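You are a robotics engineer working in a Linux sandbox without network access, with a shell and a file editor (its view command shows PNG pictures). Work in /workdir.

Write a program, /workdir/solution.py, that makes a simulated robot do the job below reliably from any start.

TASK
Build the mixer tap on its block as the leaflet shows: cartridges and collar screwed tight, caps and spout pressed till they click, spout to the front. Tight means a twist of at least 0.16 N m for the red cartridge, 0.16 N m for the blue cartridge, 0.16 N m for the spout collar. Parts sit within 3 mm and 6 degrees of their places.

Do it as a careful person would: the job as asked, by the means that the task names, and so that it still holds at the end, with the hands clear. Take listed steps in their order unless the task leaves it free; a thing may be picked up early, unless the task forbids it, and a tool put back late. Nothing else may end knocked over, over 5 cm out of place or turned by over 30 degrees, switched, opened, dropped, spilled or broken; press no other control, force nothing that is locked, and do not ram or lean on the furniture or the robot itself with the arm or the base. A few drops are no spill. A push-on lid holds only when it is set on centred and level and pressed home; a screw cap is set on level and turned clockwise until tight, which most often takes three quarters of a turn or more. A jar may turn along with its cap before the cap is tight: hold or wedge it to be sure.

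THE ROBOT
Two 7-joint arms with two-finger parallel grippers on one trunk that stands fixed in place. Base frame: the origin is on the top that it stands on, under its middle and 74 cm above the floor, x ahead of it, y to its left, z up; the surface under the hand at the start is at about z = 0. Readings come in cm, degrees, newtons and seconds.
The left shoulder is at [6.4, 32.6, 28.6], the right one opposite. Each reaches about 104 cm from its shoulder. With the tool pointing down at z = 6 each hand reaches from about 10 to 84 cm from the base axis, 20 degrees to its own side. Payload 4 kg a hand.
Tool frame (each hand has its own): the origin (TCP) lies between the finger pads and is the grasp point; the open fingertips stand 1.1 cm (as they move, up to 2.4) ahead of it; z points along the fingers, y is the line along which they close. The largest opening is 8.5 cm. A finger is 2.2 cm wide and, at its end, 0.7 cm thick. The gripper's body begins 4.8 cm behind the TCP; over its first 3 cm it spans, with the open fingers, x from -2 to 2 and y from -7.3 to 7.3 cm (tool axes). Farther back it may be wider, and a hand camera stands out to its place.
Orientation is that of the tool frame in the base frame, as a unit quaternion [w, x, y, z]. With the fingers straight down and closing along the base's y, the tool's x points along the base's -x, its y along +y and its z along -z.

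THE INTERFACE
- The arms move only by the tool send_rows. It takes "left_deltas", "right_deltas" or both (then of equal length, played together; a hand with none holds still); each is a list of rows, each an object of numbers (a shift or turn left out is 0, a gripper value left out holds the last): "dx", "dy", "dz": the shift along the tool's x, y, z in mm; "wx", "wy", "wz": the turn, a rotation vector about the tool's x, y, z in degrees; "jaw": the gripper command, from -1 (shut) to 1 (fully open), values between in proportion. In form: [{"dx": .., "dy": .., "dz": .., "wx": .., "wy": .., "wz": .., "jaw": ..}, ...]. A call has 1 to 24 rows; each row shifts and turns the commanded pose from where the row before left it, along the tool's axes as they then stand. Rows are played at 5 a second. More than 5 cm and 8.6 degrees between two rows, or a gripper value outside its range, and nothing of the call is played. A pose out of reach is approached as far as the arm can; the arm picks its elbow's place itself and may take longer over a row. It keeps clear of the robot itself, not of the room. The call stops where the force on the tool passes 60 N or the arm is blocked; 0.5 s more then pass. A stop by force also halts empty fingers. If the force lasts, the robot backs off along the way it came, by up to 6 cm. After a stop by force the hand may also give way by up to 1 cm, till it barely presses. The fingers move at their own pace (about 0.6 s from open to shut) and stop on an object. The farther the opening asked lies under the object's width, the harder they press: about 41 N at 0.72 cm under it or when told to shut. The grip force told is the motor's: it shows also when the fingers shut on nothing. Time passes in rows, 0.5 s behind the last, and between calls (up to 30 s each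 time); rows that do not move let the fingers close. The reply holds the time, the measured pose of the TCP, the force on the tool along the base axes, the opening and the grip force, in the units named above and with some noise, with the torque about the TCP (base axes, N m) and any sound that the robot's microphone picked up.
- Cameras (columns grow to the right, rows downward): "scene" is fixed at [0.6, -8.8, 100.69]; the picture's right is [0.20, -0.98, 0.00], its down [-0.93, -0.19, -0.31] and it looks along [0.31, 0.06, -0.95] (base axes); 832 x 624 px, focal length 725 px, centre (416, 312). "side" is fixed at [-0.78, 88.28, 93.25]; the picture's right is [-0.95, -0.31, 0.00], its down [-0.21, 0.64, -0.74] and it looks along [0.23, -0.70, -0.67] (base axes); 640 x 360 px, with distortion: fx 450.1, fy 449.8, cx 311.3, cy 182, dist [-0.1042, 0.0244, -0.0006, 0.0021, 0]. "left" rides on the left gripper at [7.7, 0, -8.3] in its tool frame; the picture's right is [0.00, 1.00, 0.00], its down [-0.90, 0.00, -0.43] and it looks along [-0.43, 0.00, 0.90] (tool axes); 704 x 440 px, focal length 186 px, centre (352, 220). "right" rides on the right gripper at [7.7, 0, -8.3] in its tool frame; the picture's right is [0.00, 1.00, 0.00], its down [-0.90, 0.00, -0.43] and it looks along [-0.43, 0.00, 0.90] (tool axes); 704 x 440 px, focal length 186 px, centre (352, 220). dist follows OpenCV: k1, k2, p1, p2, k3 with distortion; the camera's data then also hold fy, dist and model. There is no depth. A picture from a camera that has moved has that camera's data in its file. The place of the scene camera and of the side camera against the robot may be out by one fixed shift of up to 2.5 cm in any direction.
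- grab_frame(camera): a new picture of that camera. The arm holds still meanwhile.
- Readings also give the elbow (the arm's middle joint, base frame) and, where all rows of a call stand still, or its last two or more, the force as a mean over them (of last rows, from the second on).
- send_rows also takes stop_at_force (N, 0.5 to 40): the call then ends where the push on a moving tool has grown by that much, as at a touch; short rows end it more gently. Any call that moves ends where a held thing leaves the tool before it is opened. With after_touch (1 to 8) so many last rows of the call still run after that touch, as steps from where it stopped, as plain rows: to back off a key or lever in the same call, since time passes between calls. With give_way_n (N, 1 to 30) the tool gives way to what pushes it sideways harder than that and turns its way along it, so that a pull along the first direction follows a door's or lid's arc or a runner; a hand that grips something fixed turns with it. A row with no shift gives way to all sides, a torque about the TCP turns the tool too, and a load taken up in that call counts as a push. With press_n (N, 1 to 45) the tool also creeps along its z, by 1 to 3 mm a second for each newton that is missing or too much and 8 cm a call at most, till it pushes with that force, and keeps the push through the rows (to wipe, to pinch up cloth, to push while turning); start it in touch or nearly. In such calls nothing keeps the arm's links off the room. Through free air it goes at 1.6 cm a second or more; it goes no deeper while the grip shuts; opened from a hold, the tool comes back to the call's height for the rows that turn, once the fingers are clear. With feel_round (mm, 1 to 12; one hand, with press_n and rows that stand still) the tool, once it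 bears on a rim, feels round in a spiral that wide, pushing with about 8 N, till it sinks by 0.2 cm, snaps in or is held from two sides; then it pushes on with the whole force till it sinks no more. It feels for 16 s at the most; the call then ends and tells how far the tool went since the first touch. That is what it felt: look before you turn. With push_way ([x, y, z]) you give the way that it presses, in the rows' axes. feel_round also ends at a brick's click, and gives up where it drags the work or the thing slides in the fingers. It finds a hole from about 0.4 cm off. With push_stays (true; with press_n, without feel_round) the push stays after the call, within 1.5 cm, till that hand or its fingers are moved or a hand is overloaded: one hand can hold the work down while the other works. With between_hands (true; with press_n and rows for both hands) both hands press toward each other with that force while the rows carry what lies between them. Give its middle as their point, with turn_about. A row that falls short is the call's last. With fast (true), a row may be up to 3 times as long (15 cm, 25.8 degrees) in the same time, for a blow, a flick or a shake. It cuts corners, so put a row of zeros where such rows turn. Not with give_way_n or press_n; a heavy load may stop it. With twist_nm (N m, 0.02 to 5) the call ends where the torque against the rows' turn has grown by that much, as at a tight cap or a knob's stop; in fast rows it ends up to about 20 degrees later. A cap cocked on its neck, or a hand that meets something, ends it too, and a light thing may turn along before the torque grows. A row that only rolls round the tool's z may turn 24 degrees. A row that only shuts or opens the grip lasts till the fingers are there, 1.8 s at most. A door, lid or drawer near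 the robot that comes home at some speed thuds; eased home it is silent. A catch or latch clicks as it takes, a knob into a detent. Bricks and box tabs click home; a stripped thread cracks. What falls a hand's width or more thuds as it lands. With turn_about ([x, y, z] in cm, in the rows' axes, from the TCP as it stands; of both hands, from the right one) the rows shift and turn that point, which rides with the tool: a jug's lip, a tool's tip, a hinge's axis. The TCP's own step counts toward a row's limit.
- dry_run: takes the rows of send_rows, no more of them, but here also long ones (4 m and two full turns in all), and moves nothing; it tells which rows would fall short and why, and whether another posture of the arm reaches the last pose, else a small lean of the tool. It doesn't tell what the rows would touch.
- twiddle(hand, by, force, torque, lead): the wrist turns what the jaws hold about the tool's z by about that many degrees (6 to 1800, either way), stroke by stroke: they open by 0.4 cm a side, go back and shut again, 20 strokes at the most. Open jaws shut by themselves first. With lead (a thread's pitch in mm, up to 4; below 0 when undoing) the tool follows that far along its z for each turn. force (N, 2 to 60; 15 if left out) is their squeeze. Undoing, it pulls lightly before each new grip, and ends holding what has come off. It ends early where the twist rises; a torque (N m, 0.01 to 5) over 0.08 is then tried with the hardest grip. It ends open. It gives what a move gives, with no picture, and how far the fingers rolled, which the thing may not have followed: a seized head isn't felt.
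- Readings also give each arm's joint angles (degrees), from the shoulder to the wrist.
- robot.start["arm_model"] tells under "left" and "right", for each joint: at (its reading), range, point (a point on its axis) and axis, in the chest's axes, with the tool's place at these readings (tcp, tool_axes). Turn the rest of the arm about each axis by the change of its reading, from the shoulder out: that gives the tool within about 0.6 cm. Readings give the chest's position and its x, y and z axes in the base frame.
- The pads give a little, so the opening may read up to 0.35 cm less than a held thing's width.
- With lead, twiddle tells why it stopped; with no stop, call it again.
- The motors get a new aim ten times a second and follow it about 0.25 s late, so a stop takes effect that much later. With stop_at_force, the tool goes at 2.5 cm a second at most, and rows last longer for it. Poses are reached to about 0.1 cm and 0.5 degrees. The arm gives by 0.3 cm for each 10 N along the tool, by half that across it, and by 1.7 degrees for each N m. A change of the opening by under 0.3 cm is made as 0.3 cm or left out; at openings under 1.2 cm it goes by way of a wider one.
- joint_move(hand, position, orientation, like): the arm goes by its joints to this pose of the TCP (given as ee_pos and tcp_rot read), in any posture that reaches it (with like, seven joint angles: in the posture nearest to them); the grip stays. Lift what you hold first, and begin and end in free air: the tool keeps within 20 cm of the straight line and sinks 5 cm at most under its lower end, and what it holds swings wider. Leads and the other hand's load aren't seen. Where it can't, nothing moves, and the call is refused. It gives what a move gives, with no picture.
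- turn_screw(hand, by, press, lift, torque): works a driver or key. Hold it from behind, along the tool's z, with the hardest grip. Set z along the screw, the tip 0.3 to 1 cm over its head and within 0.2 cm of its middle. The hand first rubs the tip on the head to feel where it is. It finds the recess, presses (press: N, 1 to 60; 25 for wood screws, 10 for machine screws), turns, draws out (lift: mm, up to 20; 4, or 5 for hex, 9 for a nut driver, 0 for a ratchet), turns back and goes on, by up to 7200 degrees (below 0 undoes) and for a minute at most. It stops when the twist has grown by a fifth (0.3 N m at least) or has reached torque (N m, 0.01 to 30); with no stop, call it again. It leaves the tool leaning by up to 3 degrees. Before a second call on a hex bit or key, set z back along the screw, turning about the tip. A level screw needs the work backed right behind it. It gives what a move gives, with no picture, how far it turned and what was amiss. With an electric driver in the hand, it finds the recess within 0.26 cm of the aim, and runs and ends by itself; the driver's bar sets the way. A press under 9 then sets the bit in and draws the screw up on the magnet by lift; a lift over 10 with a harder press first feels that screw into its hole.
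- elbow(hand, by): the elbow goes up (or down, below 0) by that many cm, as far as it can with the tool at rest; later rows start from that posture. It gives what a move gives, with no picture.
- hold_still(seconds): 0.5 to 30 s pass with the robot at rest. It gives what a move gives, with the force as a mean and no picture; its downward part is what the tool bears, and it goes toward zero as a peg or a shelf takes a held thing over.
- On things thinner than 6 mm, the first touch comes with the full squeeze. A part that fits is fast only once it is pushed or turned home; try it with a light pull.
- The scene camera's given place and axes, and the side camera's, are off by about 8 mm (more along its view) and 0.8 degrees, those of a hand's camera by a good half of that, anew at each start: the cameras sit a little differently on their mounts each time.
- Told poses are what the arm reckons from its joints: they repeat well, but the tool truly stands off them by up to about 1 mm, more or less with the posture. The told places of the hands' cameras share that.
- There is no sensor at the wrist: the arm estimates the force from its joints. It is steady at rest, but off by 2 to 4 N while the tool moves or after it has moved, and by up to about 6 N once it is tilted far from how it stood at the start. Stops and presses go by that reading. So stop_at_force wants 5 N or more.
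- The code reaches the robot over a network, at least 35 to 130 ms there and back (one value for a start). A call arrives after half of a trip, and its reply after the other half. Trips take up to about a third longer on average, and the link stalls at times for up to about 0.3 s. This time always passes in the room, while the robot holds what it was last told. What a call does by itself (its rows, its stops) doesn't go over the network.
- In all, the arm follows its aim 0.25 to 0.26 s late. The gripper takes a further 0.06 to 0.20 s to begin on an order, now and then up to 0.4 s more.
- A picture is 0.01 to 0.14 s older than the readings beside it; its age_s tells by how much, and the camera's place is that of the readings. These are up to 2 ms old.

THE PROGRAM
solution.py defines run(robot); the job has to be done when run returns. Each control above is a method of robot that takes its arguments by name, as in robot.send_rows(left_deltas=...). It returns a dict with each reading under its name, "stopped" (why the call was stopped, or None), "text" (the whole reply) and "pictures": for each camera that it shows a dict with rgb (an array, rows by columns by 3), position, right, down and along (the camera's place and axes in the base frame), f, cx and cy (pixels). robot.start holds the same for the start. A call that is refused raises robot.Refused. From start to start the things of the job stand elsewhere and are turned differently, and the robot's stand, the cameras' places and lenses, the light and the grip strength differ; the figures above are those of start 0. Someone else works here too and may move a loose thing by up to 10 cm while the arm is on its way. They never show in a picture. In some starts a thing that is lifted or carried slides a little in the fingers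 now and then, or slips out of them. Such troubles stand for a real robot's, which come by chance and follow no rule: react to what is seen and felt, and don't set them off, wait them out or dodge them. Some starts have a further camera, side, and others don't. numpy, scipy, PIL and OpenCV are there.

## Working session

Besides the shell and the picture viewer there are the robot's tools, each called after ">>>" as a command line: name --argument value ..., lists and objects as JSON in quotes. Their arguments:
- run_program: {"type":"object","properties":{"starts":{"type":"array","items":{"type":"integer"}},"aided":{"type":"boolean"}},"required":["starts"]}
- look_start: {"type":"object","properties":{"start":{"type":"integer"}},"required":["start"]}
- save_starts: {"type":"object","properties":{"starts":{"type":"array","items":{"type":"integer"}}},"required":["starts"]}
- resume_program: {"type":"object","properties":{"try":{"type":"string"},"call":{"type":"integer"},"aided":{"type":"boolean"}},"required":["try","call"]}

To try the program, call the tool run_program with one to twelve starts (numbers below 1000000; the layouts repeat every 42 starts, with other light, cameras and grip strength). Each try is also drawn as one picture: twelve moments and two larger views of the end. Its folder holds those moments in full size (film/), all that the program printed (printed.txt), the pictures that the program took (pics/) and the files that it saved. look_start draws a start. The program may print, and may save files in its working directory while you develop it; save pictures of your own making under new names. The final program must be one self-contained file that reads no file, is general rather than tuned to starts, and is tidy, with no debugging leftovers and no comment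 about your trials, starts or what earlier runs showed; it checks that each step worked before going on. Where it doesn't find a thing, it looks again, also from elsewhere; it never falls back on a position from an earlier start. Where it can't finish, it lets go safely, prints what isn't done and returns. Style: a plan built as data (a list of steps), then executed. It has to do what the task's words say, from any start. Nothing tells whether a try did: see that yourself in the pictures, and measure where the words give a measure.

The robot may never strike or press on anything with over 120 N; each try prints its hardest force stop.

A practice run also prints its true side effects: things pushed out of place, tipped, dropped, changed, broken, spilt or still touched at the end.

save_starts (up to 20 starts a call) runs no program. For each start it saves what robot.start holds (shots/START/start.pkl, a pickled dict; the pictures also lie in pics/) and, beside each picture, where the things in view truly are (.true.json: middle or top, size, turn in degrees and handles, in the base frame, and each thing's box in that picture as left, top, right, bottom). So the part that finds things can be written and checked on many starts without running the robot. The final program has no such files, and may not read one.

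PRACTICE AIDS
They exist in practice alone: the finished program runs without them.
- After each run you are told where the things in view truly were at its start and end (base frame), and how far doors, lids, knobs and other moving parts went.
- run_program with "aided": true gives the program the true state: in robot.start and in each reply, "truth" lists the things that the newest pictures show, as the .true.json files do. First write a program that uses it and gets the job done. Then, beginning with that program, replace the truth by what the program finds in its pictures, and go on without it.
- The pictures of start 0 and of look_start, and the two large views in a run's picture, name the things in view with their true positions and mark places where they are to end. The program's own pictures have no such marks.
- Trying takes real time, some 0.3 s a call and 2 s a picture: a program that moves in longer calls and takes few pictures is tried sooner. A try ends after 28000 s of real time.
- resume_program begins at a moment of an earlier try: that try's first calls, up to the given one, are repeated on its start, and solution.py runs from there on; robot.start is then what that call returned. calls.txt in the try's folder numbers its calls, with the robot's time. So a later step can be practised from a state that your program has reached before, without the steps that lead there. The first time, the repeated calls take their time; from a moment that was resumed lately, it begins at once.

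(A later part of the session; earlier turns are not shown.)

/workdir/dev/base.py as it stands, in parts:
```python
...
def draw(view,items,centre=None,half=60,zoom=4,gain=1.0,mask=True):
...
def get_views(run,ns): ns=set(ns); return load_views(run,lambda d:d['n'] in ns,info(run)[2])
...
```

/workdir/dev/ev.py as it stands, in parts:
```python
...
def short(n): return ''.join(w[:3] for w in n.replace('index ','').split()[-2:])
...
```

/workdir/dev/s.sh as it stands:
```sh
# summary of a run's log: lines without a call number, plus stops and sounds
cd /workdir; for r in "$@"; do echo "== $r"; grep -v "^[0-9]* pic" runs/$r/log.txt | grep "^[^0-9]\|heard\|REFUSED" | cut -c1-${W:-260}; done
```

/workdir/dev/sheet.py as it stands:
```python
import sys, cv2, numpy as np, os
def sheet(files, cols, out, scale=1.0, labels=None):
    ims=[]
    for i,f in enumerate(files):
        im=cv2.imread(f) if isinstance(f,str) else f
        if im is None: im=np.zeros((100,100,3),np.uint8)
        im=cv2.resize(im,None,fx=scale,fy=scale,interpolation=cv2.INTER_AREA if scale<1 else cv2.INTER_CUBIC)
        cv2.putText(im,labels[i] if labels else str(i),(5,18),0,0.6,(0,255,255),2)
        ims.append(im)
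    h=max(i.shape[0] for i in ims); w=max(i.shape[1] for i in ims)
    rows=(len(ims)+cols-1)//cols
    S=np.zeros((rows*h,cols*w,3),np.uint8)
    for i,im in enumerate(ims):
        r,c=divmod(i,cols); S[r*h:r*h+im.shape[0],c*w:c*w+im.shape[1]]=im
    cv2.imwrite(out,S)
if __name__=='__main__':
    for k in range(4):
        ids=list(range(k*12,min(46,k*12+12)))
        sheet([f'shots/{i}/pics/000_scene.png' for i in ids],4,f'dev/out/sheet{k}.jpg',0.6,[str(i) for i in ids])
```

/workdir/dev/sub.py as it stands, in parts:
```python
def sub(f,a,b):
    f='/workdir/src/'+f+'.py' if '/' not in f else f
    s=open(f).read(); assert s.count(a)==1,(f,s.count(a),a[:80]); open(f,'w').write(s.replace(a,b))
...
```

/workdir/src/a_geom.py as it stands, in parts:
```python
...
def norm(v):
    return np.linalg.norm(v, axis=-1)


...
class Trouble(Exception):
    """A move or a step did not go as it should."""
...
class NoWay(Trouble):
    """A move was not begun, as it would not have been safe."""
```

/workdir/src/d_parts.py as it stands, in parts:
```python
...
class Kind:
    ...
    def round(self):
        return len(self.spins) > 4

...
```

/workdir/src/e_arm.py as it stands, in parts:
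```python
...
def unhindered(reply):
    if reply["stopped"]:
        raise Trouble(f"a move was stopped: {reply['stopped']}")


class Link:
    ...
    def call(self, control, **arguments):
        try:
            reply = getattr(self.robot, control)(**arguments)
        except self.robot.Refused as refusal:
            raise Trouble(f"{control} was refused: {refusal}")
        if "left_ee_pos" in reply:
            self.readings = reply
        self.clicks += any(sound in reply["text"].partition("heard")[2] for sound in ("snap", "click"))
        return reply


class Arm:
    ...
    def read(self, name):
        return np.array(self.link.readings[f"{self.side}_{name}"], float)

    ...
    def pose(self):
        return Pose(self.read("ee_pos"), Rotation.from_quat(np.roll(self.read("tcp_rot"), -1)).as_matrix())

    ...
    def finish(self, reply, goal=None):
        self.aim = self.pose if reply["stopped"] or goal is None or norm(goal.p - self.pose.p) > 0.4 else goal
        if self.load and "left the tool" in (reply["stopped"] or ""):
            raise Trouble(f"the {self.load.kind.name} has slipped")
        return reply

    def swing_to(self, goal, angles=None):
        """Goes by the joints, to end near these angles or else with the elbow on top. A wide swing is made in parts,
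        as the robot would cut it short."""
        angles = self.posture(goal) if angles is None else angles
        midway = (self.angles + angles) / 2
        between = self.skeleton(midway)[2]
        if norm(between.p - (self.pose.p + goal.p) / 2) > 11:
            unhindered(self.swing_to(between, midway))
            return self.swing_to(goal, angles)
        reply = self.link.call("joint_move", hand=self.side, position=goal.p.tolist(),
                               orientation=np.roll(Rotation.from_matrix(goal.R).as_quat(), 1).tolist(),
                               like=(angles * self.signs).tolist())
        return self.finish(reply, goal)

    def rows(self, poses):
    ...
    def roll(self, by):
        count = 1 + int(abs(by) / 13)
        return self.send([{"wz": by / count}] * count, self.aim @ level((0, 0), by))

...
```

```bash
cd /workdir && cat dev/sub.py; python3 - <<'E'
exec(open('/workdir/dev/sub.py').read())
sub('e_arm','''raise Trouble(f"{control} was refused: {refusal}")''','''raise NoWay(f"{control} was refused: {refusal}")''')
sub('e_arm','''A wide swing is made in parts,
        as the robot would cut it short."""''','''A wide swing, which the robot
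        would cut short, is made in parts, and so is one that it refuses."""''')
sub('e_arm','''        if norm(between.p - (self.pose.p + goal.p) / 2) > 11:
            unhindered(self.swing_to(between, midway))
            return self.swing_to(goal, angles)
        reply = self.link.call("joint_move", hand=self.side, position=goal.p.tolist(),
                               orientation=np.roll(Rotation.from_matrix(goal.R).as_quat(), 1).tolist(),
                               like=(angles * self.signs).tolist())
        return self.finish(reply, goal)
''','''        if norm(between.p - (self.pose.p + goal.p) / 2) < 11:
            try:
                return self.finish(self.link.call("joint_move", hand=self.side, position=goal.p.tolist(), like=(angles * self.signs).tolist(),
                                                  orientation=np.roll(Rotation.from_matrix(goal.R).as_quat(), 1).tolist()), goal)
            except NoWay:
                if np.abs(angles - self.angles).max() < 20:
                    raise
        unhindered(self.swing_to(between, midway))
        return self.swing_to(goal, angles)
''')
sub('a_geom','''"""A move was not begun, as it would not have been safe."""''','''"""A move was not begun, as no safe way was found for it."""''')
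E
W=220 sh dev/s.sh 025_start45 | tail -42; W=200 sh dev/s.sh 025_start35 | grep -v "lined up\|true in hand\|in hand\|lowered\|pressed top" | sed -n '20,200p' | head -90
```

```text
def sub(f,a,b):
    f='/workdir/src/'+f+'.py' if '/' not in f else f
    s=open(f).read(); assert s.count(a)==1,(f,s.count(a),a[:80]); open(f,'w').write(s.replace(a,b))
def redef(f,name,text):
    """replaces a top-level def/class (or a method, if text is indented)"""
    import re
    f='/workdir/src/'+f+'.py'; s=open(f).read(); ind=re.match(r' *',text).group() if text else ''
    m=re.search(rf'^{ind}(def|class) {name}\b.*?\n(?=\n*(?:{"|".join(" "*k+chr(92)+"S" for k in range(0,len(ind)+1,4))}|\Z))',s,re.S|re.M); assert m,name
    s=s[:m.start()]+(text.rstrip('\n')+'\n' if text else '')+(s[m.end():] if text else s[m.end():].lstrip('\n')); open(f,'w').write(s)
stock 513 0s blots 4
stock 521 1s cap1.2 blots 3
take blue index cap right [ 53.89 -62.04   1.65] tilt 0 tool 0 hold [0.   0.   2.73] cost 0.1 | true [53.9, -62.0, 1.7] tilt 0 yaw 122.0 z [1.0, 2.3]
  sighted [0.03 0.05] 0.55
  true in hand (array([-0.06, -0.02, -0.03]), 0)
  in hand [ 0. -0.  0.] agree 0.37
  lined up; spins 36
  lowered to 11.54 asked 11.4
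544 r send_ {'press_n': 28, 'push_way': [-0.00375264154376116, 0.0024311199345836815, 0.9999900036186904]} t 1064.1 [26.97, -38.7, 15.11] F [-5.8, 0.8, 30.2] Tz 0.22 o 1.23 2  heard: snap
  pressed top True
  FITTED blue index cap [26.9, -38.7, 12.1] tilt 0 yaw 139.0 z [11.5, 12.8] socket [ 26.97 -38.67]
STEP spout seal spout t 1065.5 cpu 113
stock 552 0s sea*1.2 OFF(e0.50 tilt 0/29) bus1.9 col1.4 blots 3
REARRANGE spout seal
take spout seal right [25.39  9.75  0.96] tilt 30 tool 30 hold [0.   0.   2.77] cost 0.3 | true [25.4, 9.8, 1.0] tilt 29 yaw -128.0 z [-0.1, 2.1]
TROUBLE in take : there is no clear way
STEP spout seal spout t 1082.7 cpu 116
stock 564 0s sea*1.4 OFF(e0.50 tilt 0/29) bus1.9 col1.6 blots 3
REARRANGE spout seal
take spout seal right [25.4   9.75  0.95] tilt 30 tool 30 hold [0.   0.   2.77] cost 0.6 | true [25.4, 9.8, 1.0] tilt 29 yaw -128.0 z [-0.1, 2.1]
TROUBLE in take : there is no clear way
STEP spout seal spout t 1101.1 cpu 119
stock 576 0s sea*1.4 OFF(e0.33 tilt 12/29) bus1.9 col1.6 blots 3
REARRANGE spout seal
take spout seal right [25.42  9.76  0.97] tilt 30 tool 30 hold [0.   0.   2.77] cost 0.9 | true [25.4, 9.8, 1.0] tilt 29 yaw -128.0 z [-0.1, 2.1]
TROUBLE in take : there is no clear way
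STEP spout seal spout t 1119.3 cpu 122
stock 588 0s sea*1.4 OFF(e0.50 tilt 0/29) bus1.9 col1.5 blots 3
REARRANGE spout seal
take spout seal right [25.4   9.76  0.95] tilt 30 tool 30 hold [0.   0.   2.77] cost 1.2 | true [25.4, 9.8, 1.0] tilt 29 yaw -128.0 z [-0.1, 2.1]
TROUBLE in take : there is no clear way
STEP spout seal spout t 1135.8 cpu 125
stock 600 0s sea*1.4 OFF(e0.09 tilt 14/29) bus1.9 col1.6 blots 3
REARRANGE spout seal
take spout seal right [25.41  9.76  0.97] tilt 30 tool 30 hold [0.   0.   2.77] cost 1.5 | true [25.4, 9.8, 1.0] tilt 29 yaw -128.0 z [-0.1, 2.1]
TROUBLE in take : there is no clear way
STEP spout seal spout t 1153.4 cpu 128
stock 612 0s sea*1.4 OFF(e0.27 tilt 13/29) bus2.0 col1.3 blots 3
REARRANGE spout seal
take spout seal right [25.4   9.75  0.95] tilt 30 tool 30 hold [0.   0.   2.77] cost 1.8 | true [25.4, 9.8, 1.0] tilt 29 yaw -128.0 z [-0.1, 2.1]
TROUBLE in take : there is no clear way
END t 1177.6 cpu 131
  in bore True 0.48
  FITTED valve seal [34.0, -42.1, 5.7] tilt 0 yaw -147.0 z [5.2, 6.2] socket [ 34.   -42.04]
STEP valve seal blue t 255.2 cpu 40
stock 164 1s sea1.4 cap1.7 blots 1
take valve seal right [ 66.88 -56.76   0.5 ] tilt 0 tool 0 hold [-0.35  0.    2.79] cost 0.4 | true [66.9, -56.8, 0.5] tilt 0 yaw 30.0 z [0.0, 1.0]
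  sighted [-0.02  0.01] 0.61
  in bore True 0.49
  FITTED valve seal [38.4, -24.6, 5.7] tilt 0 yaw 70.0 z [5.2, 6.2] socket [ 38.32 -24.56]
STEP red cartridge red t 306.0 cpu 42
stock 197 2s han*1.1 car2.0 blots 0
take red cartridge right [23.87 -8.79  3.95] tilt 0 tool 0 hold [0.   0.   3.47] cost 0.1 | true [23.9, -8.8, 4.0] tilt 0 yaw 137.0 z [1.0, 6.9]
  sighted [0.   0.02] 0.46
  FITTED red cartridge [34.0, -42.1, 9.3] tilt 0 yaw 137.0 z [6.3, 12.2] socket [ 34.01 -42.04]
STEP blue cartridge blue t 471.3 cpu 46
stock 259 1s shr2.0 car2.2 blots 0
take blue cartridge right [ 58.68 -41.82   3.95] tilt 0 tool 0 hold [0.   0.   3.47] cost 0.3 | true [58.7, -41.8, 4.0] tilt 0 yaw 136.0 z [1.0, 6.9]
  sighted [-0.03  0.01] 0.45
  FITTED blue cartridge [38.3, -24.6, 9.3] tilt 0 yaw -103.0 z [6.3, 12.2] socket [ 38.34 -24.57]
STEP chrome shroud red t 640.5 cpu 49
stock 325 1s shr2.1 cap2.0 blots 0
take chrome shroud right [ 61.69 -46.91   3.8 ] tilt 0 tool 0 hold [0.   0.   4.86] cost 0.1 | true [61.7, -46.9, 3.8] tilt 0 yaw 114.0 z [1.0, 6.6]
  sighted [-0.   -0.04] 0.47
  FITTED chrome shroud [34.0, -42.1, 6.8] tilt 0 yaw 110.0 z [4.0, 9.6] socket [ 34.01 -42.04]
STEP chrome shroud blue t 697.0 cpu 53
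stock 362 6s MISS(chrome shroud t90) EXTRA(spout bush 1.0 [12.  6.  2.]) EXTRA(chrome shroud 0.9 [9. 2. 2.]) blots 1
LOOK AROUND [10.51  6.14  2.05]
stock 372 10s shr*1.3 cap2.0 blots 2
stock 376 6s MISS(chrome shroud t90) EXTRA(spout bush 1.5 [12.  6.  2.]) EXTRA(chrome shroud 1.2 [9. 2. 3.]) blots 4
REARRANGE chrome shroud
take chrome shroud right [7.54 3.14 2.05] tilt 90 tool 40 hold [-2.95  0.    3.93] cost 2.5 | true None
  sighted [0.5  0.73] 0.13
TROUBLE in take : the chrome shroud is not where it was seen
STEP chrome shroud blue t 773.1 cpu 80
stock 398 5s MISS(chrome shroud t90) EXTRA(spout bush 1.2 [11.  5.  2.]) blots 4
LOOK AROUND [7.54 3.14 2.05]
stock 404 9s MISS(chrome shroud t90) MISS(spout seal t90) cap1.8 EXTRA(spout bush 0.9 [9. 6. 1.]) blots 5
stock 407 1s EXTRA(chrome shroud 1.3 [-7. 15.  2.]) blots 5
REARRANGE chrome shroud
take chrome shroud right [-7.59 14.86  2.05] tilt 90 tool 14 hold [-3.79 -0.    1.37] cost 4.5 | true None
  sighted [0.15 0.08] 0.06
TROUBLE in take : the chrome shroud is not where it was seen
STEP chrome shroud blue t 850.2 cpu 114
stock 416 1s EXTRA(chrome shroud 1.2 [-7. 14.  2.]) blots 5
REARRANGE chrome shroud
take chrome shroud right [-7.62 14.15  2.05] tilt 90 tool 14 hold [ 3.79 -0.    1.37] cost 4.4 | true None
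  sighted [-0.21  0.06] 0.26
TROUBLE in take : the fingers did not shut on the chrome shroud
STEP chrome shroud blue t 886.5 cpu 133
stock 428 2s EXTRA(chrome shroud 1.2 [-8. 15.  2.]) blots 5
REARRANGE chrome shroud
take chrome shroud right [-7.6  14.84  2.05] tilt 90 tool 14 hold [3.79 0.   1.37] cost 4.9 | true None
  sighted [0.   0.14] 0.23
TROUBLE in take : the fingers did not shut on the chrome shroud
STEP chrome shroud blue t 939.4 cpu 152
stock 441 0s blots 7
LOOK AROUND [-7.6  14.91  2.05]
stock 445 3s blots 6
stock 451 6s shr*1.2 blots 3
REARRANGE chrome shroud
take chrome shroud right [10.45  6.16  1.95] tilt 89 tool 31 hold [-3.79  0.    2.71] cost 5.6 | true [10.5, 6.1, 2.0] tilt 90 yaw 51.0 z [-0.5, 4.5]
  sighted [0.01 0.01] 0.42
TROUBLE in take : the chrome shroud has slipped
STEP chrome shroud blue t 1007.4 cpu 168
LOOK AROUND [10.79 10.21  7.88]
stock 477 10s shr*1.6 col1.2 blots 3
stock 485 6s shr*1.3 blots 3
REARRANGE chrome shroud
take chrome shroud right [8.01 7.48 2.05] tilt 90 tool 22 hold [-3.79 -0.    2.71] cost 4.7 | true [8.0, 7.5, 2.1] tilt 90 yaw 49.0 z [-0.5, 4.7]
  sighted [-0.01  0.01] 0.44
SET DOWN chrome shroud
stock 515 5s shr*1.0 blots 3
REARRANGE chrome shroud
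take chrome shroud right [ 46.51 -53.27   2.05] tilt 90 tool 40 hold [-2.95  0.    3.93] cost 1.9 | true [46.5, -53.3, 2.1] tilt 90 yaw -90.0 z [-0.3, 4.4]
  sighted [-0.09 -0.02] 0.47
SET DOWN chrome shroud
stock 544 1s shr2.0 blots 3
take chrome shroud right [ 50.33 -37.41   2.8 ] tilt 0 tool 0 hold [0.   0.   4.86] cost 0.1 | true [50.3, -37.4, 2.8] tilt 0 yaw 50.0 z [0.0, 5.6]
  sighted [ 0.   -0.03] 0.54
  FITTED chrome shroud [38.3, -24.5, 6.8] tilt 0 yaw 76.0 z [4.0, 9.6] socket [ 38.34 -24.57]
STEP cross handle red t 1243.6 cpu 204
stock 581 1s han1.4 blots 3
take cross handle right [ 65.55 -32.19   1.9 ] tilt 0 tool 0 hold [0.   0.   2.59] cost 0.2 | true [65.6, -32.2, 1.9] tilt 0 yaw -157.0 z [1.0, 2.8]
  sighted [ 0. -0.] 0.35
  FITTED cross handle [34.0, -42.0, 10.5] tilt 0 yaw 166.0 z [9.6, 11.4] socket [ 34.01 -42.04]
STEP cross handle blue t 1288.9 cpu 207
stock 611 3s han*1.2 blots 3
REARRANGE cross handle
take cross handle right [31.97 -8.09  1.1 ] tilt 13 tool 13 hold [0.   0.   3.04] cost 1.4 | true [32.0, -8.1, 1.2] tilt 12 yaw -46.0 z [-0.4, 2.7]
  sighted [0.01 0.  ] 0.28
SET DOWN cross handle
```

```bash
cd /workdir && W=200 sh dev/s.sh 025_start35 | grep -v "lined up\|true in hand\|in hand\|lowered\|pressed top" | sed -n '110,200p' | head -70; sed -n '30,80p' dev/base.py | cut -c1-240
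```

```text
stock 639 1s han1.5 blots 4
take cross handle right [ 46.47 -52.98   0.9 ] tilt 0 tool 0 hold [0.   0.   2.59] cost 0.3 | true [46.4, -53.0, 0.9] tilt 0 yaw 135.0 z [0.0, 1.8]
  sighted [-0.01 -0.04] 0.23
  FITTED cross handle [38.4, -24.6, 10.5] tilt 0 yaw 166.0 z [9.6, 11.4] socket [ 38.34 -24.57]
STEP red index cap red t 1388.2 cpu 218
stock 667 1s sea*1.8 cap2.1 blots 4
take red index cap right [13.19 -7.14  1.65] tilt 0 tool 0 hold [0.   0.   2.73] cost 0.5 | true [13.2, -7.2, 1.7] tilt 0 yaw 105.0 z [1.0, 2.3]
  sighted [ 0.   -0.04] 0.67
687 r send_ {'press_n': 18, 'push_way': [-0.009862027690540098, 0.004339532379356795, 0.999941952749538]} t 1429.2 [34.03, -42.06, 14.11] F [-3.7, 0.4, 15.9] Tz 0.11 o 2.08 42  heard: snap
  FITTED red index cap [34.0, -42.1, 12.1] tilt 0 yaw 11.0 z [11.5, 12.8] socket [ 34.01 -42.04]
STEP blue index cap blue t 1433.2 cpu 220
stock 699 1s cap1.9 blots 4
take blue index cap right [ 63.51 -54.2    1.65] tilt 0 tool 0 hold [0.   0.   2.73] cost 0.1 | true [63.5, -54.3, 1.7] tilt 0 yaw -64.0 z [1.0, 2.3]
  sighted [-0.01 -0.02] 0.63
713 r send_ {'press_n': 18, 'push_way': [0.0, 0.0, 1.0]} t 1466.9 [38.27, -24.61, 14.14] F [-4.5, -1.5, 18.8] Tz 0.02 o 2.08 42  heard: snap
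  FITTED blue index cap [38.3, -24.6, 12.1] tilt 0 yaw -27.0 z [11.5, 12.8] socket [ 38.34 -24.57]
STEP spout seal spout t 1470.8 cpu 222
stock 725 1s sea*1.8 blots 2
REARRANGE spout seal
take spout seal right [ 10.25 -12.63   1.1 ] tilt 89 tool 31 hold [0.07 0.   2.44] cost 3.0 | true [10.3, -12.6, 1.2] tilt 90 yaw 134.0 z [-0.3, 2.6]
  sighted [ 0.   -0.03] 0.46
SET DOWN spout seal
stock 751 1s sea*2.4 blots 2
take spout seal right [ 50.51 -37.02   0.5 ] tilt 0 tool 0 hold [0.   0.   2.77] cost 0.2 | true [50.5, -37.1, 0.5] tilt 180 yaw -15.0 z [0.0, 1.0]
  sighted [-0.06 -0.04] 0.67
TROUBLE in take : the fingers did not shut on the spout seal
STEP spout seal spout t 1549.5 cpu 228
stock 766 1s blots 2
take spout seal right [ 50.49 -37.     0.5 ] tilt 0 tool 0 hold [0.   0.   2.77] cost 0.1 | true [50.5, -37.1, 0.5] tilt 180 yaw -15.0 z [0.0, 1.0]
  sighted [-0. -0.] 0.63
TROUBLE in take : the spout seal has slipped
STEP spout seal spout t 1573.0 cpu 231
LOOK AROUND [ 50.54 -37.     6.5 ]
stock 787 1s blots 2
stock 794 1s blots 2
take spout seal right [ 50.43 -36.97   0.5 ] tilt 0 tool 0 hold [0.   0.   2.77] cost 0.2 | true None
  sighted [-0.02  0.02] 0.64
  in bore True 0.92
  FITTED spout seal [36.2, -33.3, 4.5] tilt 180 yaw -16.0 z [4.0, 5.0] socket [ 36.16 -33.3 ]
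STEP spout bush spout t 1626.7 cpu 236
stock 826 1s bus*1.1 blots 2
REARRANGE spout bush
take spout bush right [40.34  1.11  1.1 ] tilt 88 tool 38 hold [-0.88  0.    2.87] cost 2.0 | true [40.4, 1.1, 1.2] tilt 90 yaw 83.0 z [-0.3, 2.6]
  sighted [ 0.01 -0.  ] 0.41
SET DOWN spout bush
stock 857 1s blots 2
take spout bush right [ 50.35 -37.31   0.8 ] tilt 0 tool 0 hold [0.   0.   3.12] cost 0.4 | true None
  sighted [ 0.01 -0.01] 0.53
  FITTED spout bush [36.2, -33.3, 5.8] tilt 180 yaw 141.0 z [5.0, 6.6] socket [ 36.15 -33.3 ]
STEP spout collar spout t 1734.2 cpu 243
stock 891 0s col1.8 blots 2
take spout collar right [26.5   8.63  1.95] tilt 0 tool 0 hold [0.   0.   3.06] cost 0.1 | true [26.6, 8.6, 2.0] tilt 0 yaw 137.0 z [1.0, 2.9]
  sighted [0.04 0.  ] 0.43
  FITTED spout collar [36.2, -33.3, 6.4] tilt 0 yaw -138.0 z [5.4, 7.3] socket [ 36.15 -33.3 ]
STEP spout spout t 1905.6 cpu 245
spout [ 77.34 -38.94   1.  ] 0.0 -180.0 1.56
take spout right [ 77.34 -38.94   9.55] tilt 0 tool 15 hold [-3.07  0.   12.97] cost 1.0 | true None
  sighted [-0.15 -0.24] 0.42
972 r send_ {'press_n': 28, 'push_way': [-0.2566215079342056, 0.009573264483188768, 0.9664645644164661]} t 1969.0 [36.38, -33.33, 18.01] F [-9.4, -4.5, 26.2] Tz 0.11 o 1.8 43  heard: snap
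  FITTED spout None socket [ 36.15 -33.3 ]
END t 1982.8 cpu 247
from scipy.spatial import cKDTree
def at(x,y=0,z=0): return Pose(np.array([x,y,z],float),np.eye(3))
def vec_pose(v): return Pose(np.array(v[:3],float),cv2.Rodrigues(np.radians(np.array(v[3:6],float)))[0])
def icp(build,x0,reaches=(5,3,2,1.5,1.2),prior=None,quiet=False):
    """build(x) -> list of (pieces, pose, view); fits x to the edges"""
    x=np.array(x0,float)
    for reach in reaches:
        obs=[]
        for pieces,pose,v in build(x):
            _,uv,n,w=outline(pieces,pose,v,0.15); o,c=edge_offsets(v,uv,n,reach); k=c>0.3
            obs.append((uv[k]+o[k,None]*n[k],n[k],np.sqrt(c*w)[k]))
        def res(x):
            r=[]
            for (pieces,pose,v),(p,pn,w) in zip(build(x),obs):
                _,uv,n,ww=(a[0] for a in outlines(pieces,v,pose.p[None],pose.R[None],0.1))
                uv,n=uv[ww>0],n[ww>0]
                if not len(p): continue
                i=cKDTree(np.c_[uv,3*doubled(n)]).query(np.c_[p,3*doubled(pn)])[1]
                d=((p-uv[i])*n[i]).sum(1)*np.sign((n[i]*pn).sum(1)); r.append(d*w)
            if prior is not None: r.append((x-x0)/prior)
            return np.concatenate(r)
        for it in range(2):
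            r=res(x); J=np.stack([np.clip((res(x+e*0.02)-r)/0.02,-60,60) for e in np.eye(len(x))],1)
            w=1/(1+(r/(0.35*reach))**2)
            if prior is not None: w[-len(x):]=1
            x=x-np.linalg.solve((J.T*w)@J+1e-3*np.eye(len(x)),(J.T*w)@r)
        if not quiet: print(reach,'rms',np.sqrt(np.mean(np.minimum(r,2)**2)).round(3),'med',np.median(abs(r)).round(3),len(r))
    return x
def survey(run,pick=lambda d:d['tag'].startswith(('low','high'))):
    I=pickle.load(open(f'/workdir/runs/{run}/info.pkl','rb'))
    V=load_views(run,pick,{c:Pose(*I[c][:2]) for c in ('left','right') if c in I})
    return V,[Pose(*m) for m in I['mats']],Pose(*I['right'][2:])
RUNS=['011_start0','011_start5']+[f'012_start{i}' for i in (1,6,8,11,14,19,28)]
def run_mounts(run):
    V=load_views(run,lambda d:d['tag']=='calib'); T=[t for t in tru(run) if t['name']=='mixer body'][0]; M={}
    f=f'/workdir/runs/{run}/mounts.pkl'
    if os.path.exists(f): return {c:Pose(*m) for c,m in pickle.load(open(f,'rb')).items()}
    for c in ('left','right'):
        W=[v for v in V if v.meta['cam']==c]
        if W: M[c]=calibrate(W,level(T['centre'],T['yaw']))[0]
    pickle.dump({c:(m.p,m.R) for c,m in M.items()},open(f,'wb')); return M
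def tpose(t): return Pose(np.array([*t['centre'][:2],t['foot_top_z'][0]]),turn(UP,t['yaw']))
def info(run):
    I=pickle.load(open(f'/workdir/runs/{run}/info.pkl','rb'))
    return [Pose(*m) for m in I['mats']],Pose(*I['block']),{c:Pose(*m) for c,m in I['mounts'].items()},Pose(*I['spout'])
def metas(run): return pickle.load(open(f'/workdir/runs/{run}/views.pkl','rb'))
def get_views(run,ns): ns=set(ns); return load_views(run,lambda d:d['n'] in ns,info(run)[2])
def groups(run,word):
    G=[]; last=None
    for d in metas(run):
        if d['tag'].startswith(word):
```

```bash
cd /workdir && cat src/d_search.py
```

```text
# ----------------------------------------------------------------------------------------------
# Finding the parts
# ----------------------------------------------------------------------------------------------

HUES = {"red": 0.0, "orange": -42.0, "blue": 128.0}
FAIR, SURE = 0.7, 1.2       # merits of a match


def paint_match(view, points, paint):
    """From -1 to 1: how well the picture's colour at the points suits a paint."""
    r, g, b = np.moveaxis(np.log(view.colour(points) + 14), -1, 0)
    strength, light = np.hypot(r - g, b - g), (r + g + b) / 3 - view.brightness
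    if paint in HUES:
        miss = np.abs(wrap(np.degrees(np.arctan2(b - g, r - g)) - HUES[paint]))
        return np.clip(np.minimum(strength / 0.15 - 2, (24 - miss) / 8), -1, 1)
    match = np.minimum((0.36 - strength) / 0.1, {"black": -(light + 0.75) / 0.2, "light": (light + 1.0) / 0.3, "grey": (light + 1.4) / 0.3}[paint])
    return np.clip(match, -1, 1)


def paint_score(kind, pose, views, screens=()):
    """How well the end of the part's first piece, and its body, show the kind's paint."""
    tube, matches = kind.pieces[0], []
    ring = (max(tube.bore, 0.45 * tube.radius) + tube.radius) / 2 * np.array([heading(a) for a in range(0, 360, 30)])
    for view in views:
        height = pose.inverse()(view.eye)[2]
        points = pose(ring + np.clip(height, tube.low + 0.12, tube.high - 0.12) * UP)
        seen = view.sees(points)
        for piece in [*placed(kind.pieces[1:], pose), *screens]:
            seen &= ~piece.blocks(points, view.eye)
        matches += list(paint_match(view, points[seen], kind.paint))
    return (np.sum(matches) + (kind.paint == "grey")) / (len(matches) + 2)


def merit_of(kind, pose, views, screens=()):
    """How strongly the pictures speak for a part in this pose: by how much of its outline shows, and by its colour."""
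    found = length = 0.0
    for view in views:
        _, uv, normals, weight = outline(kind.pieces, pose, view, 0.15, screens)
        found += 0.15 * weight @ (sample(view.edges, uv)[:, :2] * doubled(normals)).sum(-1)
        length += 0.15 * weight.sum()
    paint = np.clip(0.6 + 0.8 * paint_score(kind, pose, views, screens), 0, 1.3 if kind.paint in HUES else 1)
    return paint / kind.contrast * found / (length + 4) ** 0.6 / (len(views) + 0.5) ** 0.4


def ways_to_rest(kind):
    """Turns in which a part may stand, lean on an edge, lie, or stand on its head."""
    step = 30 if kind.height < 2 else 12 if kind.round else 45
    tilts = (14, 27) if not kind.round else (14, 90) if kind.height > 5 else (32, 48, 90)
    turns = [np.eye(3)] + [turn(heading(a), tilt) for tilt in tilts for a in range(0, 180 if tilt == 90 and kind.reversible else 360, step)]
    turns += [] if kind.reversible else [turn(X, 180)]
    return np.array([R @ turn(UP, spin) for R in turns for spin in ((0,) if kind.round else range(0, 90, 13))])


def underside(kind, R):
    """How far under its middle a part's lowest point lies, when it is turned so."""
    pieces = placed(kind.pieces, Pose(-R @ (kind.height / 2 * UP), R))
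    return -min(piece.frame(z * UP)[2] - min(piece.radius, kind.width / 2) * norm(piece.frame.axis[:2])
                for piece in pieces for z in (piece.low, piece.high))


def near(solids, place, reach):
    return [solid for solid in solids if solid.distance(place) < reach]


def best_views(views, place, count=5):
    """The nearest views that show a place."""
    around = place + np.array([X, -X, Y, -Y, UP, -UP])
    return sorted((view for view in views if view.sees(around).all() and norm(view.eye - place) < 42), key=lambda view: norm(view.eye - place))[:count]


def settle(kind, pose, views, screens, floors):
    """Refines a part's pose, and sets it square on one of the floors if it nearly stands or lies there."""
    centred = placed(kind.pieces, offset(0, 0, -kind.height / 2))
    pose = refine(centred, pose @ offset(0, 0, kind.height / 2), views, (0.5, 0.5, 0.3, 8, 8, 8), screens, (3, 2.2, 1.6, 1.2), 0.25)
    if kind.reversible and pose.axis[2] < 0:
        pose = Pose(pose.p, pose.R @ turn(X, 180))
    leans = pose.p[2] - underside(kind, pose.R) > floors[0] - 0.3 and angle_between(pose.axis, UP) > 9
    options = [(pose, 0.95 if len(floors) > 1 else 0.8)] if leans else []
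    for axis in (UP, -UP, unit(at_height(pose.axis, 0))):
        if angle_between(pose.axis, axis) < 14:
            R = swing(pose.axis, axis) @ pose.R
            rest = Pose(at_height(pose.p, min(np.add(floors, underside(kind, R)), key=lambda z: abs(z - pose.p[2]))), R)
            options.append((refine(centred, rest, views, (0.5, 0.5, 0, 0, 0, 8), screens, (2, 1.4, 1), 0.2), 1.0))
    poses = [(pose @ offset(0, 0, -kind.height / 2), trust * (0.85 if pose.axis[2] < -0.5 else 1)) for pose, trust in options]
    return [Part(kind, pose, trust * merit_of(kind, pose, views, screens)) for pose, trust in poses]


def match_kind(kind, middles, turns, reach, views, screens, floors):
    """The likeliest poses of this kind of part, near these places of its middle and turns."""
    places = np.array([at_height(middle, floors[0] + underside(kind, R)) - kind.height / 2 * R[:, 2] for middle, R in zip(middles, turns)])
    shifts, nudges = np.vstack([grid(reach, 0.15) + (z - floors[0]) * UP for z in {*floors, np.mean(floors)}]), grid(0.6, 0.1)
    scores = scan(kind.pieces, views, places, turns, shifts, screens, 0.25)
    found = []
    for k in np.argsort(-scores.max(1))[:1 + len(turns) // 15]:
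        if scores[k].max() > max(0.1, 0.7 * scores.max()):
            place = places[k] + shifts[scores[k].argmax()]
            place += nudges[scan(kind.pieces, views, place[None], turns[k][None], nudges, screens, 0.25)[0].argmax()]
            found += settle(kind, Pose(place, turns[k]), views, screens, floors)
    return found


def match_blot(kind, blot, upright, views, screens, floors):
    """The likeliest poses of this kind of part at a blot. A long part that lies makes its blots at its ends."""
    if np.mean([(paint_match(view, blot + 1.7 * UP + grid(2.0, 0.3), kind.paint) > 0.3).sum() > 4 for view in views]) < 0.4:
        return []
    guesses = [(blot + along * R[:, 2], R) for R in ways_to_rest(kind) if R[2, 2] > 0.99 or not upright
               for along in ((-2.2, 2.2) if kind.height * norm(R[:2, 2]) > 5 else (0,))]
    return match_kind(kind, *map(np.array, zip(*guesses)), 0.8 + 0.8 * kind.radius, views, screens, floors)


def unexplained(views, known, region):
    """Places in the region at which all views show curved edges that belong to nothing known, the strongest first."""
    totals, counts = np.zeros((2, 2, *MAP.shape[:2]), np.float32)
    for view in views:
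        free = view.free.copy()
        for piece in known:
            cv2.fillConvexPoly(free, view.hull(piece.corners()), 0)
        free = cv2.erode(free, np.ones((7, 7), np.uint8))
        power = norm(view.edges[..., 2:]) + 1e-9
        edges = view.edges[..., 2:] * (np.clip(np.sqrt(power) / 0.07 - 0.3, 0, 1) * free / power)[..., None]
        spread = 0.55 * view.focal[0] / view.eye[2]
        strength = np.maximum(cv2.GaussianBlur(norm(edges), (0, 0), spread) - norm(cv2.GaussianBlur(edges, (0, 0), spread)), 0)
        for k, z in enumerate((1.6, 5.5)):
            uv = view.project(MAP + z * UP)
            weight = sample(free, uv) / norm(MAP + z * UP - view.eye) ** 3
            totals[k] += weight * np.log(cv2.GaussianBlur(sample(strength, uv), (0, 0), 0.6 / CELL) + 0.003)
            counts[k] += weight
    field = (np.exp(totals / (counts + 1e-12)) * (counts > 36.0 ** -3)).max(0) * region(MAP)
    cells = np.argwhere((field == cv2.dilate(field, np.ones((7, 7), np.uint8))) & (field > 0.06))
    unexplained.field = field
    blots = [MAP[tuple(cell)] for cell in sorted(cells, key=lambda cell: -field[tuple(cell)])]
    return [blot for blot in blots if not near(known, blot + 1.7 * UP, 0.5)]


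def overlap(a, b):
    return any(gaps(load_balls(one.pieces) * [1, 1, 1, 0.4], other.pieces).min() < 0 for one, other in ((a, b), (b, a)))


def find_parts(views, wanted, missing, known, region, floors_at):
    """The wanted kinds of parts, as far as the views show them. Those that clearly stand upright are found first.
    A fair match is enough for the kinds that are not known to lie elsewhere."""
    chosen, found, tried = [], [], []
    for upright, kinds, least in ((True, wanted, SURE), (False, missing, SURE), (False, missing, FAIR)):
        def lacks(kind):
            return kinds.count(kind) > sum(part.kind is kind for part in chosen)

        solids = known + [piece for part in chosen for piece in part.pieces]
        sought = [kind for kind in dict.fromkeys(kinds) if lacks(kind)]
        for blot in unexplained(views, solids, region)[:6 + 3 * len(sought)] if sought else ():
            close = best_views(views, blot + 2 * UP)
            if close and not any(norm(blot - other) < 1 for other in tried):
                tried += [] if upright else [blot]
                for kind in sought:
                    found += match_blot(kind, blot, upright, close, near(solids, blot, 12), floors_at(blot))
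        for part in sorted(found, key=lambda part: -part.merit):
            if part.merit > least and lacks(part.kind) and not any(overlap(part, other) for other in chosen):
                chosen.append(part)
    find_parts.found = found
    return chosen
```

View /workdir/runs/025_start35/film.png

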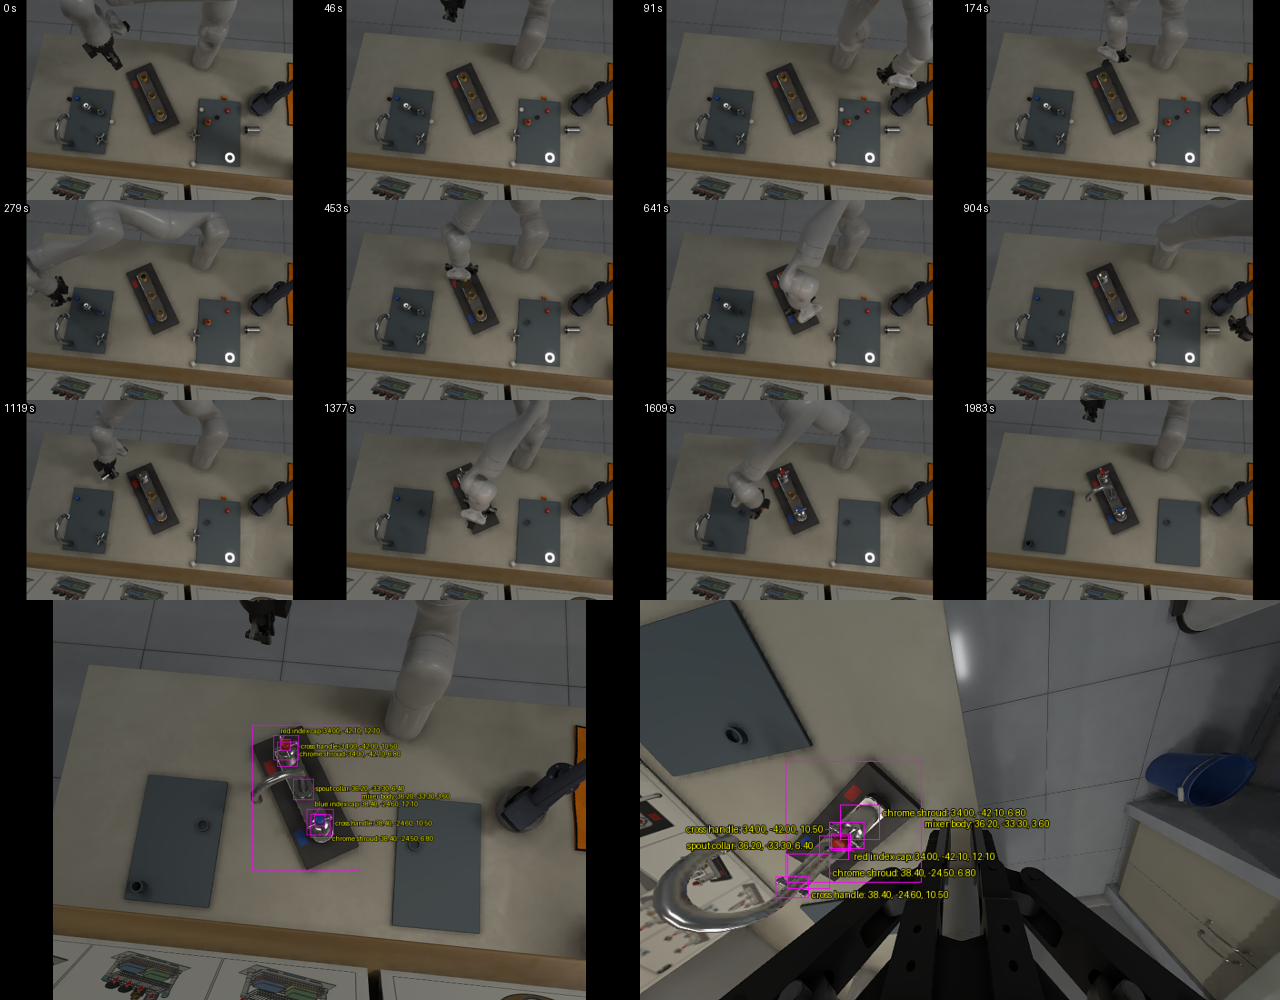

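```bash
cd /workdir && W=190 sh dev/s.sh 025_start6 | grep -v "lined up\|true in hand\|in hand\|lowered\|pressed top" | sed -n '22,200p' | head -50; sed -n '80,100p' dev/base.py | cut -c1-240; cat dev/sheet.py | head -20
```

```text
stock 189 4s sea*1.0 han1.1 car*1.5 blots 15
stock 195 7s sea*1.1 han1.3 car*1.9 blots 14
stock 205 0s blots 12
stock 219 1s blots 11
stock 226 2s blots 11
stock 232 2s blots 11
stock 238 6s EXTRA(inlet filter 1.0 [ 22. -59.   1.]) blots 14
RESURVEY 2
stock 265 34s MISS(inlet filter t90) sea0.9 MISS(chrome shroud t0) MISS(cross handle t0) sea*1.2 MISS(chrome shroud t0) han0.9 sea1.9 bus1.6 car1.7 cap1.8 car*1.5 cap1.2 col1.2 EXTRA(spout c
stock 274 2s han1.3 bus1.3 col1.6 blots 29
stock 280 2s fil*0.7 col1.6 blots 26
stock 286 2s fil*0.7 col1.6 blots 26
REARRANGE inlet filter
take inlet filter left [43.7  40.65  0.94] tilt 90 tool 30 hold [-0.71  0.    2.66] cost 2.4 | true [43.7, 40.8, 0.9] tilt 90 yaw 173.0 z [-0.4, 2.3]
  sighted [ 0.02 -0.21] 0.4
SET DOWN inlet filter
stock 315 1s fil1.5 blots 26
take inlet filter left [41.52  7.67  0.53] tilt 0 tool 0 hold [0.   0.   2.89] cost 0.3 | true [41.6, 7.7, 0.6] tilt 0 yaw -19.0 z [0.0, 1.2]
  sighted [-0.03  0.01] 0.39
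  in bore True 0.41
  FITTED inlet filter [18.6, -4.0, 4.6] tilt 0 yaw -51.0 z [4.0, 5.2] socket [18.54 -4.06]
STEP valve seal red t 725.6 cpu 151
stock 348 7s sea*0.9 han1.0 blots 26
REARRANGE valve seal
take valve seal right [ 16.11 -17.13   0.94] tilt 90 tool 30 hold [0.58 0.   2.46] cost 2.7 | true [16.1, -17.1, 0.9] tilt 90 yaw 4.0 z [-0.2, 2.1]
  sighted [ 0.03 -0.03] 0.52
SET DOWN valve seal
stock 377 3s sea1.4 blots 28
take valve seal left [40.97  7.33  0.5 ] tilt 0 tool 0 hold [0.   0.   2.79] cost 0.1 | true [41.0, 7.4, 0.5] tilt 0 yaw -165.0 z [0.0, 1.0]
  sighted [0.04 0.07] 0.52
  in bore True 0.5
  FITTED valve seal [36.4, -6.6, 5.7] tilt 0 yaw 177.0 z [5.2, 6.2] socket [36.34 -6.58]
STEP valve seal blue t 863.3 cpu 168
stock 411 3s sea1.2 cap1.7 blots 28
take valve seal left [26.04 40.61  1.5 ] tilt 0 tool 10 hold [0.77 0.   2.78] cost 1.1 | true [26.0, 40.7, 1.5] tilt 0 yaw -97.0 z [1.0, 2.0]
  sighted [ 0.04 -0.01] 0.58
  in bore True 0.45
  FITTED valve seal [18.7, -4.1, 5.7] tilt 0 yaw -171.0 z [5.2, 6.2] socket [18.53 -4.06]
STEP red cartridge red t 906.9 cpu 173
stock 442 1s shr1.5 han1.2 car2.0 blots 26
take red cartridge left [32.74 25.22  3.95] tilt 0 tool 0 hold [0.   0.   3.47] cost 0.2 | true [32.7, 25.3, 4.0] tilt 0 yaw 83.0 z [1.0, 6.9]
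  sighted [-0.04  0.01] 0.54
  FITTED red cartridge [36.4, -6.6, 9.3] tilt 0 yaw 146.0 z [6.3, 12.2] socket [36.32 -6.61]
STEP blue cartridge blue t 1074.9 cpu 176
stock 506 5s han1.0 car*1.4 blots 24
REARRANGE blue cartridge
take blue cartridge left [ 23.71 -23.89   2.51] tilt 90 tool 10 hold [-1.67  0.    2.56] cost 3.7 | true [23.7, -23.9, 2.5] tilt 90 yaw -40.0 z [1.0, 4.1]
  sighted [-0.15  0.02] 0.48
SET DOWN blue cartridge
stock 537 4s car*1.1 blots 24
        if d['tag'].startswith(word):
            if d['tag']!=last or word=='inspect' and len(G[-1])==3: G.append([])
            G[-1].append(d)
        last=d['tag']
    return G
def target(g):
    p=np.array([*map(float,g[0]['tag'].split()[1:]),2]); c=[t for t in g[-1]['truth'] if t['name'] in KINDS and norm((t['centre']-p)[:2])<1.5]
    return p,(c[0] if c and all(any(u['centre']==c[0]['centre'] for u in d['truth']) for d in g) else None)
R23=[f'023_start{i}' for i in (0,1,5,6,14,28)]
import sys, cv2, numpy as np, os
def sheet(files, cols, out, scale=1.0, labels=None):
    ims=[]
    for i,f in enumerate(files):
        im=cv2.imread(f) if isinstance(f,str) else f
        if im is None: im=np.zeros((100,100,3),np.uint8)
        im=cv2.resize(im,None,fx=scale,fy=scale,interpolation=cv2.INTER_AREA if scale<1 else cv2.INTER_CUBIC)
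        cv2.putText(im,labels[i] if labels else str(i),(5,18),0,0.6,(0,255,255),2)
        ims.append(im)
    h=max(i.shape[0] for i in ims); w=max(i.shape[1] for i in ims)
    rows=(len(ims)+cols-1)//cols
    S=np.zeros((rows*h,cols*w,3),np.uint8)
    for i,im in enumerate(ims):
        r,c=divmod(i,cols); S[r*h:r*h+im.shape[0],c*w:c*w+im.shape[1]]=im
    cv2.imwrite(out,S)
if __name__=='__main__':
    for k in range(4):
        ids=list(range(k*12,min(46,k*12+12)))
        sheet([f'shots/{i}/pics/000_scene.png' for i in ids],4,f'dev/out/sheet{k}.jpg',0.6,[str(i) for i in ids])
```

```bash
cd /workdir && cat > dev/t12.py <<'E'
exec(open('/workdir/dev/base.py').read())
ims=[]
for run,ns,c,h in (('025_start35',range(355,363),[10.5,6.1,2],50),('025_start35',range(373,377),[10.5,6.1,2],50),('025_start6',range(100,112),[43.7,40.7,1],25),('025_start6',range(165,173),[43.7,40.7,1],25)):
    V=get_views(run,ns)[-3:]
    for v in V: ims.append(draw(v,[],np.array(c),h,150/h)); print(v.meta['n'],v.eye.round(0))
W=[np.hstack((ims+[ims[0]*0]*4)[k:k+4]) for k in range(0,len(ims),4)]
cv2.imwrite('/workdir/dev/out/a.png',np.vstack(W))
E
python3 dev/t12.py
```

```text
356 [17.  4. 16.]
358 [11. 13. 16.]
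362 [ 4.  6. 20.]
374 [14. -1. 20.]
376 [ 8.  7. 18.]
107 [44. 34. 18.]
109 [50. 42. 16.]
111 [41. 47. 20.]
168 [44. 34. 18.]
170 [50. 42. 16.]
172 [41. 46. 20.]
```

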